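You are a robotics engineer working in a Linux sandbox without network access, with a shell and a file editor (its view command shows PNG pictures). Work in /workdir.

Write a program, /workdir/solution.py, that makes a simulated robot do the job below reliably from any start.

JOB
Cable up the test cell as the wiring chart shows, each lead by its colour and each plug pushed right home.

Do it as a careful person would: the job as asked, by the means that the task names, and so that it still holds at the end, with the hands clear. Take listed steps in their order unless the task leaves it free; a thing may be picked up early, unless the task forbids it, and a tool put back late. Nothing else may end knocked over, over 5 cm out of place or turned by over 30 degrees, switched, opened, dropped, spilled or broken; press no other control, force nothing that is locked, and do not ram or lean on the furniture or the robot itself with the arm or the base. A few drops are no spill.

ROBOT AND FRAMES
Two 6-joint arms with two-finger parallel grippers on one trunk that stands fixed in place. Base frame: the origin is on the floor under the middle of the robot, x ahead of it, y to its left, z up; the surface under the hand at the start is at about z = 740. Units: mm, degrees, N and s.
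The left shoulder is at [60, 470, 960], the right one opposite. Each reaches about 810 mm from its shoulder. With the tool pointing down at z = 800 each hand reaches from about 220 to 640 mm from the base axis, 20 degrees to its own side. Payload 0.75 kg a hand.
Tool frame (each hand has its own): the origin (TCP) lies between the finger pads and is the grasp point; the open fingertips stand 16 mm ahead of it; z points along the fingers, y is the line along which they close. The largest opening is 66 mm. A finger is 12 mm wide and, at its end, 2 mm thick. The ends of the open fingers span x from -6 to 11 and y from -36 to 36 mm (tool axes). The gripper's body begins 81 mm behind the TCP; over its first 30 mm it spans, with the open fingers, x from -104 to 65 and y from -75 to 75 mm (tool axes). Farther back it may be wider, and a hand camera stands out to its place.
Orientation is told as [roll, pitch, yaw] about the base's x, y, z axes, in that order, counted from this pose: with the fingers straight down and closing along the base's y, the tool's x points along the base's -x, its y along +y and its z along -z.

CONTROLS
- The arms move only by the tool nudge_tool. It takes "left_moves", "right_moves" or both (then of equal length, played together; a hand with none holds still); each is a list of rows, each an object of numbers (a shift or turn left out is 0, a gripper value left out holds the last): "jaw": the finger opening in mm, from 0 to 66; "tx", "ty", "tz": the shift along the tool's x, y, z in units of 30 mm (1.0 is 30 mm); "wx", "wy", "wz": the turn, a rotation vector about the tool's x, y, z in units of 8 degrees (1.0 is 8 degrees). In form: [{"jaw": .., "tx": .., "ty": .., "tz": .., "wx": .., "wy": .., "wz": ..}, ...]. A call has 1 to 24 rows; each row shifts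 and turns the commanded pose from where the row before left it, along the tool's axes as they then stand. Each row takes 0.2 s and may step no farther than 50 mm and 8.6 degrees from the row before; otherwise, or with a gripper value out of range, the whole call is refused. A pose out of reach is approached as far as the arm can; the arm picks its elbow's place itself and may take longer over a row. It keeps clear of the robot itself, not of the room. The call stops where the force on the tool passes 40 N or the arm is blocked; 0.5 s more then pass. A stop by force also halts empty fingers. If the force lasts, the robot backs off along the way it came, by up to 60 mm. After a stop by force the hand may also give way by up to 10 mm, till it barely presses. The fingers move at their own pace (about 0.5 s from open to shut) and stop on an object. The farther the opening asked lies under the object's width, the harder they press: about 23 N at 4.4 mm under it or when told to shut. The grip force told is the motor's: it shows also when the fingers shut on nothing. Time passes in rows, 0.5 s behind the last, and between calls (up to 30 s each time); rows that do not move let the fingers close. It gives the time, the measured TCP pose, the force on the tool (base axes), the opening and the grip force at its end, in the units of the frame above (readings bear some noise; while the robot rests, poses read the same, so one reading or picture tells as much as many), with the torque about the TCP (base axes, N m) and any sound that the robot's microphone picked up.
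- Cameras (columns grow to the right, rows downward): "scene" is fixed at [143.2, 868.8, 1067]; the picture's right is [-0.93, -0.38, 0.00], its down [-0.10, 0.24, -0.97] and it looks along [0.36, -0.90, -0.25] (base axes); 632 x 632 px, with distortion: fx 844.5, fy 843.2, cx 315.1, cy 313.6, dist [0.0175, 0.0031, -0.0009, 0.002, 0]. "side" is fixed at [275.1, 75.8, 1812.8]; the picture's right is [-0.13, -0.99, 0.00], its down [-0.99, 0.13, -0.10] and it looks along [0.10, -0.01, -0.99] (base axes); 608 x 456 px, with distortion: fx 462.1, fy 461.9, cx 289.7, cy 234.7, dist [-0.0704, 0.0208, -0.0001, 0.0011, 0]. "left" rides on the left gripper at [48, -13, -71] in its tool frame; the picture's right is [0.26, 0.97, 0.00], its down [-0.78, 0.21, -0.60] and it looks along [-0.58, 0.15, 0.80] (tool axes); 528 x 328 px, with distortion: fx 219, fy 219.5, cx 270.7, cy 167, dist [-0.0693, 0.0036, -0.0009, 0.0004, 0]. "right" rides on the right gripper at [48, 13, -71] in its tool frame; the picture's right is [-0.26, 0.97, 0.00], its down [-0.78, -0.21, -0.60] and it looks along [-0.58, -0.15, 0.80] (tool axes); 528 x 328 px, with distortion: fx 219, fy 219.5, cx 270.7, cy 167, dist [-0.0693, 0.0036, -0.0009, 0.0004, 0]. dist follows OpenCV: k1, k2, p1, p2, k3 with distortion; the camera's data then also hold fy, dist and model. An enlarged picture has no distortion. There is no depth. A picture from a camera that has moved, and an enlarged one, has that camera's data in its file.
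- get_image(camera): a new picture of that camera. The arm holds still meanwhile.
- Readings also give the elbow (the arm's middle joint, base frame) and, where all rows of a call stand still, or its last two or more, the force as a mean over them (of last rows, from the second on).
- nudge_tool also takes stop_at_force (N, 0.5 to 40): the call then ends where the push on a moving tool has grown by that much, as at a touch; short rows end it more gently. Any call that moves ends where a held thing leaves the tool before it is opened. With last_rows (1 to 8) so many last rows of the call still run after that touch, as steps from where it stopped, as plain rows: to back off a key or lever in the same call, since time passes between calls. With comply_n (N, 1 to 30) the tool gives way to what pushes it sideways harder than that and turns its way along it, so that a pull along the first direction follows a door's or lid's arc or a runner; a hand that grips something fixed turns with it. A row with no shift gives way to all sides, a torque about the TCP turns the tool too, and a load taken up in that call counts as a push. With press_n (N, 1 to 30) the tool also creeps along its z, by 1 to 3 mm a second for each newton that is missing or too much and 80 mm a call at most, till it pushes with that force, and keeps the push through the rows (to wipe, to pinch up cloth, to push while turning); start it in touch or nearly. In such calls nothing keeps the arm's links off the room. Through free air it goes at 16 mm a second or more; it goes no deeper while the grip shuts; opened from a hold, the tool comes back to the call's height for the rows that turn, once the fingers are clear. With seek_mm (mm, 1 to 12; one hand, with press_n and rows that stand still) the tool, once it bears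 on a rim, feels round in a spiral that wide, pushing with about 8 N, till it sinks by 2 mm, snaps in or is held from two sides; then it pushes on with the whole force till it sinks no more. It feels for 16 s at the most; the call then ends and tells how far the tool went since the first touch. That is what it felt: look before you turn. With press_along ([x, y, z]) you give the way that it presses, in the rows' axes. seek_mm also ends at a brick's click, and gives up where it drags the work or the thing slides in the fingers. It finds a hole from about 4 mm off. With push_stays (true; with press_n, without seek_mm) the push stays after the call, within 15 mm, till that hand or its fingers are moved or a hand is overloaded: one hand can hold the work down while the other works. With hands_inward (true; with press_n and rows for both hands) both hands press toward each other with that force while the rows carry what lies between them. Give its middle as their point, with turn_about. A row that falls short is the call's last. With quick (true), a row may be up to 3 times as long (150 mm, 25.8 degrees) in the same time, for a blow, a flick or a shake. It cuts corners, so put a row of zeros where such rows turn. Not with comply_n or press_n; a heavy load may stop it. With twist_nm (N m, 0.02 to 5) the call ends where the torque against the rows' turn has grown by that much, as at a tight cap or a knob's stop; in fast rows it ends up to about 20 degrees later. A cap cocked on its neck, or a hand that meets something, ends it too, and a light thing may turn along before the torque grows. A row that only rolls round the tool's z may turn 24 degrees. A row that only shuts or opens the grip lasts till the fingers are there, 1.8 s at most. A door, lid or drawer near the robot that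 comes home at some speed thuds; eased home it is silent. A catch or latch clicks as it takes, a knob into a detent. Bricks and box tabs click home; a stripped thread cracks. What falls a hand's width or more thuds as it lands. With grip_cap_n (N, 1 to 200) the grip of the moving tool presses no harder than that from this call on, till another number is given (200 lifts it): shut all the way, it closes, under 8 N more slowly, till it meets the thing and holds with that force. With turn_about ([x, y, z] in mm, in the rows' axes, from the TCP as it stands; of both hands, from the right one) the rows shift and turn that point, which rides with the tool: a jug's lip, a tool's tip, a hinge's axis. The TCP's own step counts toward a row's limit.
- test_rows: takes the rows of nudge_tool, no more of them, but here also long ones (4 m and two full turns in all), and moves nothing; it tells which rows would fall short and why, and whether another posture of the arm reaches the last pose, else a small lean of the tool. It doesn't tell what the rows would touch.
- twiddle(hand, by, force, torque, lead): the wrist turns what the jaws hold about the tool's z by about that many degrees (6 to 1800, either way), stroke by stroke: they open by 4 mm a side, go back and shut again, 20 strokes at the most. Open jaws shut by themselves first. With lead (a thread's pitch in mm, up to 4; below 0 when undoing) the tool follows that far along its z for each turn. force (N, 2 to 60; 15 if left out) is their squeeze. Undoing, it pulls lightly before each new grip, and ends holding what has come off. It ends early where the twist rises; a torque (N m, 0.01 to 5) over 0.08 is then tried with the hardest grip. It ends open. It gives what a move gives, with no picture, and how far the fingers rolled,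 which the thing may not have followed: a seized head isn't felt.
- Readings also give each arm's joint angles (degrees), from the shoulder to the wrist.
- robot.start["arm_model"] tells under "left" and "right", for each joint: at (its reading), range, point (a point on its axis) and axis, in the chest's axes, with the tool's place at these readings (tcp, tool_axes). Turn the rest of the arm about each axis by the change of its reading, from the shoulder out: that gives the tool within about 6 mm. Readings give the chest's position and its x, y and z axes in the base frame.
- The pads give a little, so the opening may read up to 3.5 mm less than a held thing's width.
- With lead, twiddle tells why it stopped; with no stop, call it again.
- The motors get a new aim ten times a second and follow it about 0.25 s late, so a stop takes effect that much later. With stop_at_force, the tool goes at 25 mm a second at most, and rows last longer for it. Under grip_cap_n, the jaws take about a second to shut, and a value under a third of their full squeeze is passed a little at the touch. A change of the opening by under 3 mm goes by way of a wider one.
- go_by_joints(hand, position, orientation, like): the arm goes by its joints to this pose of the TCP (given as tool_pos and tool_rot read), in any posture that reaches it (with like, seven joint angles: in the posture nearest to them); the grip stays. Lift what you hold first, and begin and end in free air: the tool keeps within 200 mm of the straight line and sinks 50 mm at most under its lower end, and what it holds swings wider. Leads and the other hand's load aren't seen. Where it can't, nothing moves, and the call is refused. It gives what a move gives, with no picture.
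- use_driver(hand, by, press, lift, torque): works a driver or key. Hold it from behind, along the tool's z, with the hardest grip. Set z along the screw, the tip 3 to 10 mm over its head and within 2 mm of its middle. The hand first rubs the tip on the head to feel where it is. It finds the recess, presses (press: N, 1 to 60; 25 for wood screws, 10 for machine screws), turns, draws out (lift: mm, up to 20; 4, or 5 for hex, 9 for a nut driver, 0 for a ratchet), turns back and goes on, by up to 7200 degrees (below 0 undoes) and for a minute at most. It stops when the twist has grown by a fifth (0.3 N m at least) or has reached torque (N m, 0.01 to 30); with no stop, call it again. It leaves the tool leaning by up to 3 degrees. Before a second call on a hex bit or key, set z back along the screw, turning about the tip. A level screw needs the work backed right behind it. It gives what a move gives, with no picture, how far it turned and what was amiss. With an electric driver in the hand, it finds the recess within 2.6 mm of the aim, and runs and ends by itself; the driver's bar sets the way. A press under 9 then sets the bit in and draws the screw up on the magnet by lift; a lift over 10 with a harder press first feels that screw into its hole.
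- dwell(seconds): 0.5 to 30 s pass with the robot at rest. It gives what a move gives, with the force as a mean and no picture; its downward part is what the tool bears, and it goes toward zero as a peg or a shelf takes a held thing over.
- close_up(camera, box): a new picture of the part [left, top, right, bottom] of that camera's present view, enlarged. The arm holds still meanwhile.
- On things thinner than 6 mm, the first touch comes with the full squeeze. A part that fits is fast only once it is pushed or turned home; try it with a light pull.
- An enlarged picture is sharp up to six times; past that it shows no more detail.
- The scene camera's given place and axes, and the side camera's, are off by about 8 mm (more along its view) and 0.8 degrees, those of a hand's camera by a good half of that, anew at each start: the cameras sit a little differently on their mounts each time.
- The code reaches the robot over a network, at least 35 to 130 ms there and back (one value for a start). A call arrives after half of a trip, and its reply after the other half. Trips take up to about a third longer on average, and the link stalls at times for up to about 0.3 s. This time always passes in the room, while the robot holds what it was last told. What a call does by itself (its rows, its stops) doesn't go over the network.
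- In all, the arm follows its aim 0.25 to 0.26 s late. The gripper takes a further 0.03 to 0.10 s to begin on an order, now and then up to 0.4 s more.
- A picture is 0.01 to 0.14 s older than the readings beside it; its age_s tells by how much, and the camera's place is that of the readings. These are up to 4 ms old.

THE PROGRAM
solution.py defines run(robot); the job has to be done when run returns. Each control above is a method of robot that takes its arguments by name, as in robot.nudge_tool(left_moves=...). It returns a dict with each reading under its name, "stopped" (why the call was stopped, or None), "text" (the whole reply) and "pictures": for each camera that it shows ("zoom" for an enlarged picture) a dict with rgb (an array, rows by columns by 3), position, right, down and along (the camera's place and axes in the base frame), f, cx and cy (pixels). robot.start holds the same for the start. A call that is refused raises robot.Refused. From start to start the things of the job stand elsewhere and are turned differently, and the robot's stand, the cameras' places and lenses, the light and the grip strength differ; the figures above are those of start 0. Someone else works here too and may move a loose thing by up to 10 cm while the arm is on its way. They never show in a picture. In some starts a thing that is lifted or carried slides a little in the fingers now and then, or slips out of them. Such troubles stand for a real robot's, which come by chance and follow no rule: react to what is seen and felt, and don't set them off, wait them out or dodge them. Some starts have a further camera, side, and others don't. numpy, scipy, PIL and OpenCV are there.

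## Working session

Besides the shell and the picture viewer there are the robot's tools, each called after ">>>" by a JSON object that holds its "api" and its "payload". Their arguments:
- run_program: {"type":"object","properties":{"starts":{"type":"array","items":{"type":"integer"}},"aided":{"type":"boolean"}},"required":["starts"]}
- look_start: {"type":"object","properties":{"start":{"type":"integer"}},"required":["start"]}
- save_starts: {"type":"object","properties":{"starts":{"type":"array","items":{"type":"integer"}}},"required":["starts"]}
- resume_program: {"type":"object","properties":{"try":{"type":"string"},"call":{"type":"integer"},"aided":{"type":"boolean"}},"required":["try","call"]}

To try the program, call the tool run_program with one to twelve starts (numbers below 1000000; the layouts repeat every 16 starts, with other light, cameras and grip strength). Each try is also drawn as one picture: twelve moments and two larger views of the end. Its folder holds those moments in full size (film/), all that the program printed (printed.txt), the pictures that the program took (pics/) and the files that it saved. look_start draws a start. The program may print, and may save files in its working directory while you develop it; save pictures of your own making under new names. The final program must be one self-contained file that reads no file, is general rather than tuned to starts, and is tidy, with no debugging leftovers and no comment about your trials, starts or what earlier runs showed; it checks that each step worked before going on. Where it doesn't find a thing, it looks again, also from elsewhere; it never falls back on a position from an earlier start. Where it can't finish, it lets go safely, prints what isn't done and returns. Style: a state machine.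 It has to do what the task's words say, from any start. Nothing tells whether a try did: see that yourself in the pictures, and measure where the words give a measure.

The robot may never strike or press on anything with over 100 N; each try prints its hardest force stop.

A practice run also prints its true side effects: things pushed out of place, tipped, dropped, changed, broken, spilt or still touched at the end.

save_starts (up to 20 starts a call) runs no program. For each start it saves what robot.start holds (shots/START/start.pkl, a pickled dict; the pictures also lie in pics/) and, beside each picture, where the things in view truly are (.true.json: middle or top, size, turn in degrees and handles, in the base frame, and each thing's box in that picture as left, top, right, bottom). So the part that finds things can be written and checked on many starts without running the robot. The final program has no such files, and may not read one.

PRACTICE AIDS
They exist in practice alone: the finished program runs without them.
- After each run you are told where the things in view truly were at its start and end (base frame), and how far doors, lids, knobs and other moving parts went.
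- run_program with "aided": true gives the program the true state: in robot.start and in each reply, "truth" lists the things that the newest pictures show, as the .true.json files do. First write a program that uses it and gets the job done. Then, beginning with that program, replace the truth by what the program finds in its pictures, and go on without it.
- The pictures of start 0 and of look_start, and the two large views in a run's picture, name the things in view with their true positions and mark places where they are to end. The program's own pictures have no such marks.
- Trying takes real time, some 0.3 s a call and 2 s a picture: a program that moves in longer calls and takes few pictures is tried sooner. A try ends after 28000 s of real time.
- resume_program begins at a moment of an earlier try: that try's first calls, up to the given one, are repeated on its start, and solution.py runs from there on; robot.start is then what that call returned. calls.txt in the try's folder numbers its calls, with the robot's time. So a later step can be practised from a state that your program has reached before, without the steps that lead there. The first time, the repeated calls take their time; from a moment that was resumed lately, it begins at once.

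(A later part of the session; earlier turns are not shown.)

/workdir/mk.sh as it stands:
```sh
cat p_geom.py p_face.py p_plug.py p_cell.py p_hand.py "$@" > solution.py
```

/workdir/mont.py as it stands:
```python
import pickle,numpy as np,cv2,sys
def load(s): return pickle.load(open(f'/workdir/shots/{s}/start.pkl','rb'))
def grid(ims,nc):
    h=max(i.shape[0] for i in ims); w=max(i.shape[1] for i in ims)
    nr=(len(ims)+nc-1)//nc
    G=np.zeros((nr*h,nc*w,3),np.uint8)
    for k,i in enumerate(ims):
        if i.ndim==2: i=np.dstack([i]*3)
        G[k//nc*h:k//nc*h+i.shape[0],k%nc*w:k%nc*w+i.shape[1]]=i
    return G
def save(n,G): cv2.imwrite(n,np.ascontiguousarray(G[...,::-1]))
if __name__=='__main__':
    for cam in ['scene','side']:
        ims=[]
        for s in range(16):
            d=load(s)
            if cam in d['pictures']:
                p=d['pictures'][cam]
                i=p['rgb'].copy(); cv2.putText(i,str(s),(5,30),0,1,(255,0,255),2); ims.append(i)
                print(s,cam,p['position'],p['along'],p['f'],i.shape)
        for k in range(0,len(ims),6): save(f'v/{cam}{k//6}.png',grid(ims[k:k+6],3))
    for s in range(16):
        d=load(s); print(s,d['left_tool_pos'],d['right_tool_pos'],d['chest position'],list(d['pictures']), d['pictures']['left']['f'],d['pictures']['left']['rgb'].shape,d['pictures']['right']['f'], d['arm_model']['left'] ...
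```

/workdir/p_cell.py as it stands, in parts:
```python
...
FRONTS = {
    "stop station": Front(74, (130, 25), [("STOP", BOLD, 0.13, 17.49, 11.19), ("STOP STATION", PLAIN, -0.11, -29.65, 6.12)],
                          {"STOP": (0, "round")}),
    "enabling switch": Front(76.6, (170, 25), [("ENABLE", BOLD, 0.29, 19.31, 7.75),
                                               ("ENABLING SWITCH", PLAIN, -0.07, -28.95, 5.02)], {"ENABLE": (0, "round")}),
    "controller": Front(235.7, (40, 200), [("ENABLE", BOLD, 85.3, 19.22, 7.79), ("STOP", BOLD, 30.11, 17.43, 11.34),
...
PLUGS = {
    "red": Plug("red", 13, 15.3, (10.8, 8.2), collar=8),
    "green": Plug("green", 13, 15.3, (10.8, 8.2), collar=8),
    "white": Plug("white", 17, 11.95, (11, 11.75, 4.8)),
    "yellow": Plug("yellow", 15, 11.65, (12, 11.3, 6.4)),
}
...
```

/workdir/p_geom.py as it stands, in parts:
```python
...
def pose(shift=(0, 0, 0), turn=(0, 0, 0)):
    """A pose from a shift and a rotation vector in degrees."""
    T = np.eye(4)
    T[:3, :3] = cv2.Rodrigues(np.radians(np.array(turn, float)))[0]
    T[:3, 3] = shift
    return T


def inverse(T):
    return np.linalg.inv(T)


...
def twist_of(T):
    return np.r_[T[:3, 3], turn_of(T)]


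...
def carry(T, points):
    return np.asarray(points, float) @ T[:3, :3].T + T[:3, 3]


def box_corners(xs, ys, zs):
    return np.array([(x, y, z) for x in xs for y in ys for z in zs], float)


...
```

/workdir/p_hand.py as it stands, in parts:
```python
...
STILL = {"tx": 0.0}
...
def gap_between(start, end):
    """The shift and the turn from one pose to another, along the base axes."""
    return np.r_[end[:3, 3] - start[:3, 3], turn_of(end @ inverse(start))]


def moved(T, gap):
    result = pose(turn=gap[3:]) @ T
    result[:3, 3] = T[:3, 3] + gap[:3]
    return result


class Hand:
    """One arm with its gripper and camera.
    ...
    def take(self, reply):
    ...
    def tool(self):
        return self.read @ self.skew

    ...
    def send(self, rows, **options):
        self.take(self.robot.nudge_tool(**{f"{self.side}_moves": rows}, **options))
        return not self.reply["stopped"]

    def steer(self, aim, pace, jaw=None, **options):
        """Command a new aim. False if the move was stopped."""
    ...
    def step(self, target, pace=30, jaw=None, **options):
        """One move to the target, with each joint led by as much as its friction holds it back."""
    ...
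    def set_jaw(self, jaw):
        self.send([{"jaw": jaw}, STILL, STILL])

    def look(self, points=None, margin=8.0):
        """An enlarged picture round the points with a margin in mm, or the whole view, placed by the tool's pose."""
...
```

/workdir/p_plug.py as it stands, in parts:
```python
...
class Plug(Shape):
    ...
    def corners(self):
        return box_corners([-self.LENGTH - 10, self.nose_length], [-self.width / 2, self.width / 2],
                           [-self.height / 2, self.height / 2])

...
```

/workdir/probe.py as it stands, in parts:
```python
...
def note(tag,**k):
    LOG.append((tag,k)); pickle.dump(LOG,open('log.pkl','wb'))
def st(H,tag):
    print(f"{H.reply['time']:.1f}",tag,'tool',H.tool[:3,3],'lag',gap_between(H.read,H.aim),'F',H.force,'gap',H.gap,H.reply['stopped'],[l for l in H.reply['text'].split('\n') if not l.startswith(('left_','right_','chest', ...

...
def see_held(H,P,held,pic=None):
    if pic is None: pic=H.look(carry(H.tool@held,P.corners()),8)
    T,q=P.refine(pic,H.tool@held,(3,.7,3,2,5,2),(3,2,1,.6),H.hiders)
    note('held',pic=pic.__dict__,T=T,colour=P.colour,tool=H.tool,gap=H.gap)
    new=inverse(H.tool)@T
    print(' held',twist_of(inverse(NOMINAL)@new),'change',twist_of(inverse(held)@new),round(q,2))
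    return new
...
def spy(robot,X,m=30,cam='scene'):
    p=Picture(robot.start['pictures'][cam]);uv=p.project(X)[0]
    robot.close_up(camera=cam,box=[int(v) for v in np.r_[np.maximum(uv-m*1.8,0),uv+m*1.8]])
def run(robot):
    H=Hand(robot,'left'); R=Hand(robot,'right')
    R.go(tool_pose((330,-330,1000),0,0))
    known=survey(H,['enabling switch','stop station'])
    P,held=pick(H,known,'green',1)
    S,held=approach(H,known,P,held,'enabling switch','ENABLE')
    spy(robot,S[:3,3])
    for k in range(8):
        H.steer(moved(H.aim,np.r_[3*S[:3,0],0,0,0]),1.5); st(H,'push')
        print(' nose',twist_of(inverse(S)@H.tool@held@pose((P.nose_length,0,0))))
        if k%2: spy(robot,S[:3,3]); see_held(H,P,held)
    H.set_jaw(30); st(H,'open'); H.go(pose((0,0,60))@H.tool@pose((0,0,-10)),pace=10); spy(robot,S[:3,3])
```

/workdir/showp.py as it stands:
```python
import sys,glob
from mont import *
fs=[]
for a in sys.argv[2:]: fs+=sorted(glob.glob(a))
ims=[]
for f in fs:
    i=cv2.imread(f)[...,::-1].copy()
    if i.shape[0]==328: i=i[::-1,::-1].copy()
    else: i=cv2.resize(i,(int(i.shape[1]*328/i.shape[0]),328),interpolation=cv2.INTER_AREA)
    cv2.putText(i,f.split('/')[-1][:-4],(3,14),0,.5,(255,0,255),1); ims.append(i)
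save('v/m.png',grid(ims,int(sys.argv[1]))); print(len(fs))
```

>>> {"api": "run_program", "payload": {"starts": [0]}}

```text
start 0: the program ran to its end; ended at 72 s after 71 calls; force stops 0; side effects: none; picture: runs/012_start0/film.png
truly, at the start (base frame, mm): red lead middle [357.0, 366.0, 743.0]; red plug middle [487.0, 315.0, 747.0], turned -130.0 degrees; red plug middle [429.0, 246.0, 747.0], turned -130.0 degrees; green lead middle [361.0, 183.0, 743.0]; green plug middle [500.0, 170.0, 747.0], turned -114.0 degrees; green plug middle [464.0, 88.0, 747.0], turned -114.0 degrees; white lead middle [326.0, -5.0, 743.0]; white plug middle [466.0, 1.0, 746.0], turned -106.0 degrees; white plug middle [441.0, -85.0, 746.0], turned -106.0 degrees; yellow lead middle [278.0, -182.0, 743.0]; yellow plug middle [410.0, -228.0, 746.0], turned -128.0 degrees; yellow plug middle [355.0, -299.0, 746.0], turned -128.0 degrees
truly, at the end (base frame, mm): red lead middle [357.0, 366.0, 743.0]; red plug middle [487.0, 315.0, 747.0], turned -130.0 degrees; red plug middle [429.0, 246.0, 747.0], turned -130.0 degrees; green lead middle [377.0, 183.0, 750.0]; green plug middle [545.0, 198.0, 779.0], turned -98.0 degrees; green plug middle [464.0, 88.0, 747.0], turned -113.0 degrees; white lead middle [326.0, -5.0, 743.0]; white plug middle [466.0, 1.0, 746.0], turned -106.0 degrees; white plug middle [441.0, -85.0, 746.0], turned -106.0 degrees; yellow lead middle [278.0, -182.0, 743.0]; yellow plug middle [410.0, -228.0, 746.0], turned -128.0 degrees; yellow plug middle [355.0, -299.0, 746.0], turned -128.0 degrees; wiring chart middle [783.0, -42.0, 873.0], turned -100.0 degrees
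  0.31  1.29  0.39  1.28  0.41] change [-0.16  0.    0.13 -0.02  0.01  0.05] 0.99
 nose [-2.96 -0.21  0.25  0.04 -0.13  0.15]
57.0 push tool [527.27 202.29 791.83] lag [ 1.63  3.48 -1.37  0.46 -0.07 -0.18] F [-8.1  5.5  2. ] gap 12.1 None ["left joints allow a turn about the tool's z of: [200.0, -140.0]"]
 nose [ 0.48 -0.16 -0.62  0.03 -0.13  0.25]
58.2 push tool [529.58 201.99 791.84] lag [ 2.31  3.47 -1.49  0.25 -0.13 -0.04] F [-9.2  4.5  1. ] gap 12.1 None ["left joints allow a turn about the tool's z of: [200.0, -140.0]"]
 nose [ 2.79 -0.25 -0.55  0.24 -0.05  0.11]
 held [-0.46  0.31  1.36  0.53  2.41  0.55] change [-0.33  0.01  0.06  0.14  1.13  0.14] 1.0
59.7 push tool [531.98 201.37 791.45] lag [ 2.89  3.77 -1.21  0.23 -0.23 -0.24] F [-12.1   6.8   3.6] gap 12.1 None ["left joints allow a turn about the tool's z of: [200.0, -140.0]"]
 nose [ 5.23 -0.54 -0.89  0.24  0.06  0.3 ]
60.9 push tool [533.69 200.97 791.56] lag [ 4.17  3.86 -1.42  0.22 -0.33 -0.24] F [-12.9   6.5   4.8] gap 12.1 None ["left joints allow a turn about the tool's z of: [200.0, -140.0]"]
 nose [ 6.95 -0.75 -0.75  0.25  0.16  0.3 ]
 held [-2.27  0.38  1.15  2.8   8.67  1.36] change [-2.13  0.09 -0.18  2.43  7.39  0.95] 0.89
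62.4 push tool [535.01 200.98 791.19] lag [ 5.86  3.56 -1.14 -0.03 -0.59  0.  ] F [-17.2   9.5   6.7] gap 12.0 None ["left joints allow a turn about the tool's z of: [200.0, -140.0]"]
 nose [ 8.23 -0.71 -1.21  0.47  0.43  0.05]
63.6 push tool [535.82 200.77 790.62] lag [ 8.04  3.45 -0.66 -0.16 -0.77 -0.02] F [-19.2   9.8   7.3] gap 12.0 None ["left joints allow a turn about the tool's z of: [200.0, -140.0]"]
 nose [ 9.04 -0.83 -1.85  0.58  0.63  0.07]
 held [-3.2   0.62  1.74  3.88  9.83  2.47] change [-3.07  0.34  0.38  3.5   8.55  2.07] 0.88
65.1 push tool [536.94 200.36 788.86] lag [ 9.92  3.54  1.03 -0.32 -1.14 -0.05] F [-20.9  11.3   6.7] gap 12.1 None ["left joints allow a turn about the tool's z of: [200.0, -140.0]"]
 nose [10.19 -1.18 -3.75  0.71  1.02  0.08]
66.3 push tool [538.26 200.55 787.39] lag [11.6   3.04  2.41 -0.49 -1.52 -0.08] F [-24.   11.    7.5] gap 12.1 None ["left joints allow a turn about the tool's z of: [200.0, -140.0]"]
 nose [11.46 -0.9  -5.37  0.84  1.41  0.09]
 held [-4.21  0.75  3.69  5.61  7.23  2.9 ] change [-4.12  0.49  2.31  5.21  5.94  2.52] 0.78
68.1 open tool [547.6  202.57 790.69] lag [ 2.2   1.04 -0.99 -0.01 -0.49 -0.1 ] F [-7.6  4.4  2.6] gap 30.2 None ["left joints allow a turn about the tool's z of: [200.0, -140.0]"]
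```

```bash
cd /workdir && sed 's/\["left joints allow[^]]*\]"\]//' runs/012_start0/printed.txt | cut -c1-200 | head -75; python showp.py 5 'runs/012_start0/pics/*zoom.png'
```

```text
tips True [ 50.64 -10.17 -72.65]
search 0.6639026999473572 [537.92 -11.82 791.     0.     0.   -10.  ]
 sight controller [538.99 -11.18 790.37   1.46  -2.29  -9.08] 44 46
  skew [ 1.59 -0.    1.4   0.79  2.59 -0.88]
search enabling switch 0.913569986820221 [ -8.54 202.37  -1.     0.     0.    -5.  ]
search stop station 0.9255174994468689 [ -8.33 330.     0.     0.     0.    -0.  ]
 sight enabling switch [560.45 187.4  777.95   0.87   1.02  -8.95] 24 24
  skew [ 1.77  0.04  2.06  0.52  2.15 -1.58]
 sight stop station [582.04 316.09 779.32   0.48   0.46  -8.34] 19 19
  skew [ 1.84  0.05  2.23  0.46  1.99 -1.77]
 sight stop station [582.19 316.42 780.     0.     0.    -8.17] 0 19
 sight enabling switch [560.81 195.56 774.23   1.58   1.67  -7.57] 24 24
  skew [ 4.49  0.43 -3.33  0.2   2.2  -2.14]
 sight controller [529.    -4.23 778.13   1.25   0.72  -7.24] 31 46
  skew [ 4.21  1.9  -4.41 -0.68  2.3  -3.16]
{'controller': array([ 0.,  0.,  0.,  0.,  0., -0.]), 'enabling switch': array([  4.06, 202.63,   0.  ,   0.  ,   0.  ,   0.11]), 'stop station': array([  6.76, 329.21,   0.  ,   0.  ,   0.  ,  -0.22]
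[(array([504.95, 191.02, 747.65,   0.  ,   0.  , -16.18]), 1.0872104167938232), (array([470.62, 106.23, 747.65,   0.  ,   0.  , -16.18]), 1.0736348628997803)]
28.0 hover70 tool [485.61 196.85 824.27] lag [-0.57  3.58 -4.25  0.34  0.16  0.05] F [-3.7  1.7  2.1] gap 45.0 None 
 plug [507.41 172.62 744.68  -1.33   3.5  -21.96] 0.98 miss [  4.44 -17.21  -0.88  -0.09  -0.06  -5.74]
31.9 hover22 tool [490.46 179.56 774.66] lag [-3.5   3.   -5.22  0.4   0.27 -0.21] F [-0.9  1.   2.5] gap 30.9 None 
 plug [508.79 170.35 745.91   1.65   3.   -21.98] 0.9925373134328358 miss [ 0.96 -2.2   1.96  0.17 -0.18 -0.38]
37.8 hover2.5 tool [493.76 177.4  759.71] lag [-12.27   2.77 -14.35   0.91   2.     0.47] F [0.9 0.2 9.5] gap 31.3 None 
 plug [509.22 169.3  746.3    1.45   3.06 -22.13] 0.9920634920634921 miss [-1.9  -1.05 -2.2   0.25  0.44  0.01]
39.3 shut tool [497.19 184.9  759.24] lag [-15.77  -4.83 -13.85   0.77   1.73  -0.83] F [ 0.9  1.8 12.1] gap 12.1 None 
 held0 [-1.52 -1.67 -1.21  0.9   3.77 -0.02]
 held [-1.43  0.46  1.2   2.44  6.    1.39] change [-0.08  0.46  2.4   2.39  2.23  1.46] 0.86
43.5 lifted tool [495.22 183.03 821.45] lag [ 5.71  0.02 13.37 -0.78 -1.65  0.16] F [ 0.1  0.  -4.6] gap 12.1 None 
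 held [-0.23  0.33  1.29  0.58  2.01  0.6 ] change [ 1.18 -0.16  0.23 -1.86 -3.98 -0.79] 1.0
47.9 d50 tool [477.67 207.42 790.64] lag [ 1.81  1.23 -1.95  0.01 -0.03  0.17] F [-6.4  4.3  1.6] gap 12.1 None 
 by reading [-49.49  -0.26   0.3   -0.16  -0.16  -0.03]
 front [-1.88  1.22 -1.58  2.5   1.78  0.38] [ 0  1  2  3  9 10 20 21 22 23]
 nose [-47.66  -1.12   0.46  -2.65  -1.94  -0.4 ]
50.5 d25 tool [501.21 202.95 790.28] lag [ 1.48  3.56 -1.62  0.19  0.15 -0.01] F [-7.   3.9  2.4] gap 12.1 None 
 by reading [-24.07  -2.53   0.06  -0.27  -0.29   0.16]
 front [ 0.75 -0.16  1.63  0.14  0.24  0.  ] [ 1  2  3 20 21 22 23]
 nose [-24.81  -2.37  -1.67  -0.41  -0.53   0.16]
52.4 d12 tool [514.36 204.16 791.95] lag [ 1.61  2.88 -1.75  0.28 -0.07  0.21] F [-8.3  4.4  2.4] gap 12.1 None 
 by reading [-12.03   0.08  -0.01  -0.15   0.14  -0.2 ]
 front [ 0.16  0.03  0.54  0.09  0.19 -0.06] [ 1  2  3 21 23]
 held [0.01 0.28 1.17 0.64 1.29 0.33] change [ 0.24 -0.06 -0.11  0.06 -0.72 -0.27] 0.94
 nose [-11.95  -0.07  -0.57  -0.19  -0.77  -0.4 ]
54.1 d6 tool [520.28 203.71 793.43] lag [ 1.76  2.56 -2.49  0.29 -0.08  0.18] F [-7.4  3.9  0.2] gap 12.1 None 
 by reading [-6.22  0.39  0.7  -0.05  0.04 -0.01]
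 front [ 0.33 -0.1   0.22  0.04  0.03 -0.15] [ 1  2  3 21]
 held [0.02 0.3  1.16 0.4  1.27 0.36] change [ 0.02  0.03 -0.01 -0.23 -0.01  0.02] 0.96
 nose [-6.54  0.5   0.47 -0.32 -0.    0.16]
55.5 d3 tool [523.88 202.6  792.83] lag [ 2.04  3.48 -2.25  0.46 -0.07 -0.08] F [-8.2  5.   1.7] gap 12.1 None 
 by reading [-2.8  -0.22  0.12  0.05 -0.14  0.1 ]
 front [ 0. -0.  0.  0.  0.  0.] []
 held [-0.14  0.31  1.29  0.39  1.28  0.41] change [-0.16  0.    0.13 -0.02  0.01  0.05] 0.99
 nose [-2.96 -0.21  0.25  0.04 -0.13  0.15]
57.0 push tool [527.27 202.29 791.83] lag [ 1.63  3.48 -1.37  0.46 -0.07 -0.18] F [-8.1  5.5  2. ] gap 12.1 None 
 nose [ 0.48 -0.16 -0.62  0.03 -0.13  0.25]
58.2 push tool [529.58 201.99 791.84] lag [ 2.31  3.47 -1.49  0.25 -0.13 -0.04] F [-9.2  4.5  1. ] gap 12.1 None 
 nose [ 2.79 -0.25 -0.55  0.24 -0.05  0.11]
 held [-0.46  0.31  1.36  0.53  2.41  0.55] change [-0.33  0.01  0.06  0.14  1.13  0.14] 1.0
59.7 push tool [531.98 201.37 791.45] lag [ 2.89  3.77 -1.21  0.23 -0.23 -0.24] F [-12.1   6.8   3.6] gap 12.1 None 
 nose [ 5.23 -0.54 -0.89  0.24  0.06  0.3 ]
60.9 push tool [533.69 200.97 791.56] lag [ 4.17  3.86 -1.42  0.22 -0.33 -0.24] F [-12.9   6.5   4.8] gap 12.1 None 
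 nose [ 6.95 -0.75 -0.75  0.25  0.16  0.3 ]
 held [-2.27  0.38  1.15  2.8   8.67  1.36] change [-2.13  0.09 -0.18  2.43  7.39  0.95] 0.89
62.4 push tool [535.01 200.98 791.19] lag [ 5.86  3.56 -1.14 -0.03 -0.59  0.  ] F [-17.2   9.5   6.7] gap 12.0 None 
 nose [ 8.23 -0.71 -1.21  0.47  0.43  0.05]
63.6 push tool [535.82 200.77 790.62] lag [ 8.04  3.45 -0.66 -0.16 -0.77 -0.02] F [-19.2   9.8   7.3] gap 12.0 None 
 nose [ 9.04 -0.83 -1.85  0.58  0.63  0.07]
 held [-3.2   0.62  1.74  3.88  9.83  2.47] change [-3.07  0.34  0.38  3.5   8.55  2.07] 0.88
65.1 push tool [536.94 200.36 788.86] lag [ 9.92  3.54  1.03 -0.32 -1.14 -0.05] F [-20.9  11.3   6.7] gap 12.1 None 
 nose [10.19 -1.18 -3.75  0.71  1.02  0.08]
66.3 push tool [538.26 200.55 787.39] lag [11.6   3.04  2.41 -0.49 -1.52 -0.08] F [-24.   11.    7.5] gap 12.1 None 
 nose [11.46 -0.9  -5.37  0.84  1.41  0.09]
 held [-4.21  0.75  3.69  5.61  7.23  2.9 ] change [-4.12  0.49  2.31  5.21  5.94  2.52] 0.78
68.1 open tool [547.6  202.57 790.69] lag [ 2.2   1.04 -0.99 -0.01 -0.49 -0.1 ] F [-7.6  4.4  2.6] gap 30.2 None 
30
```

View /workdir/v/m.png

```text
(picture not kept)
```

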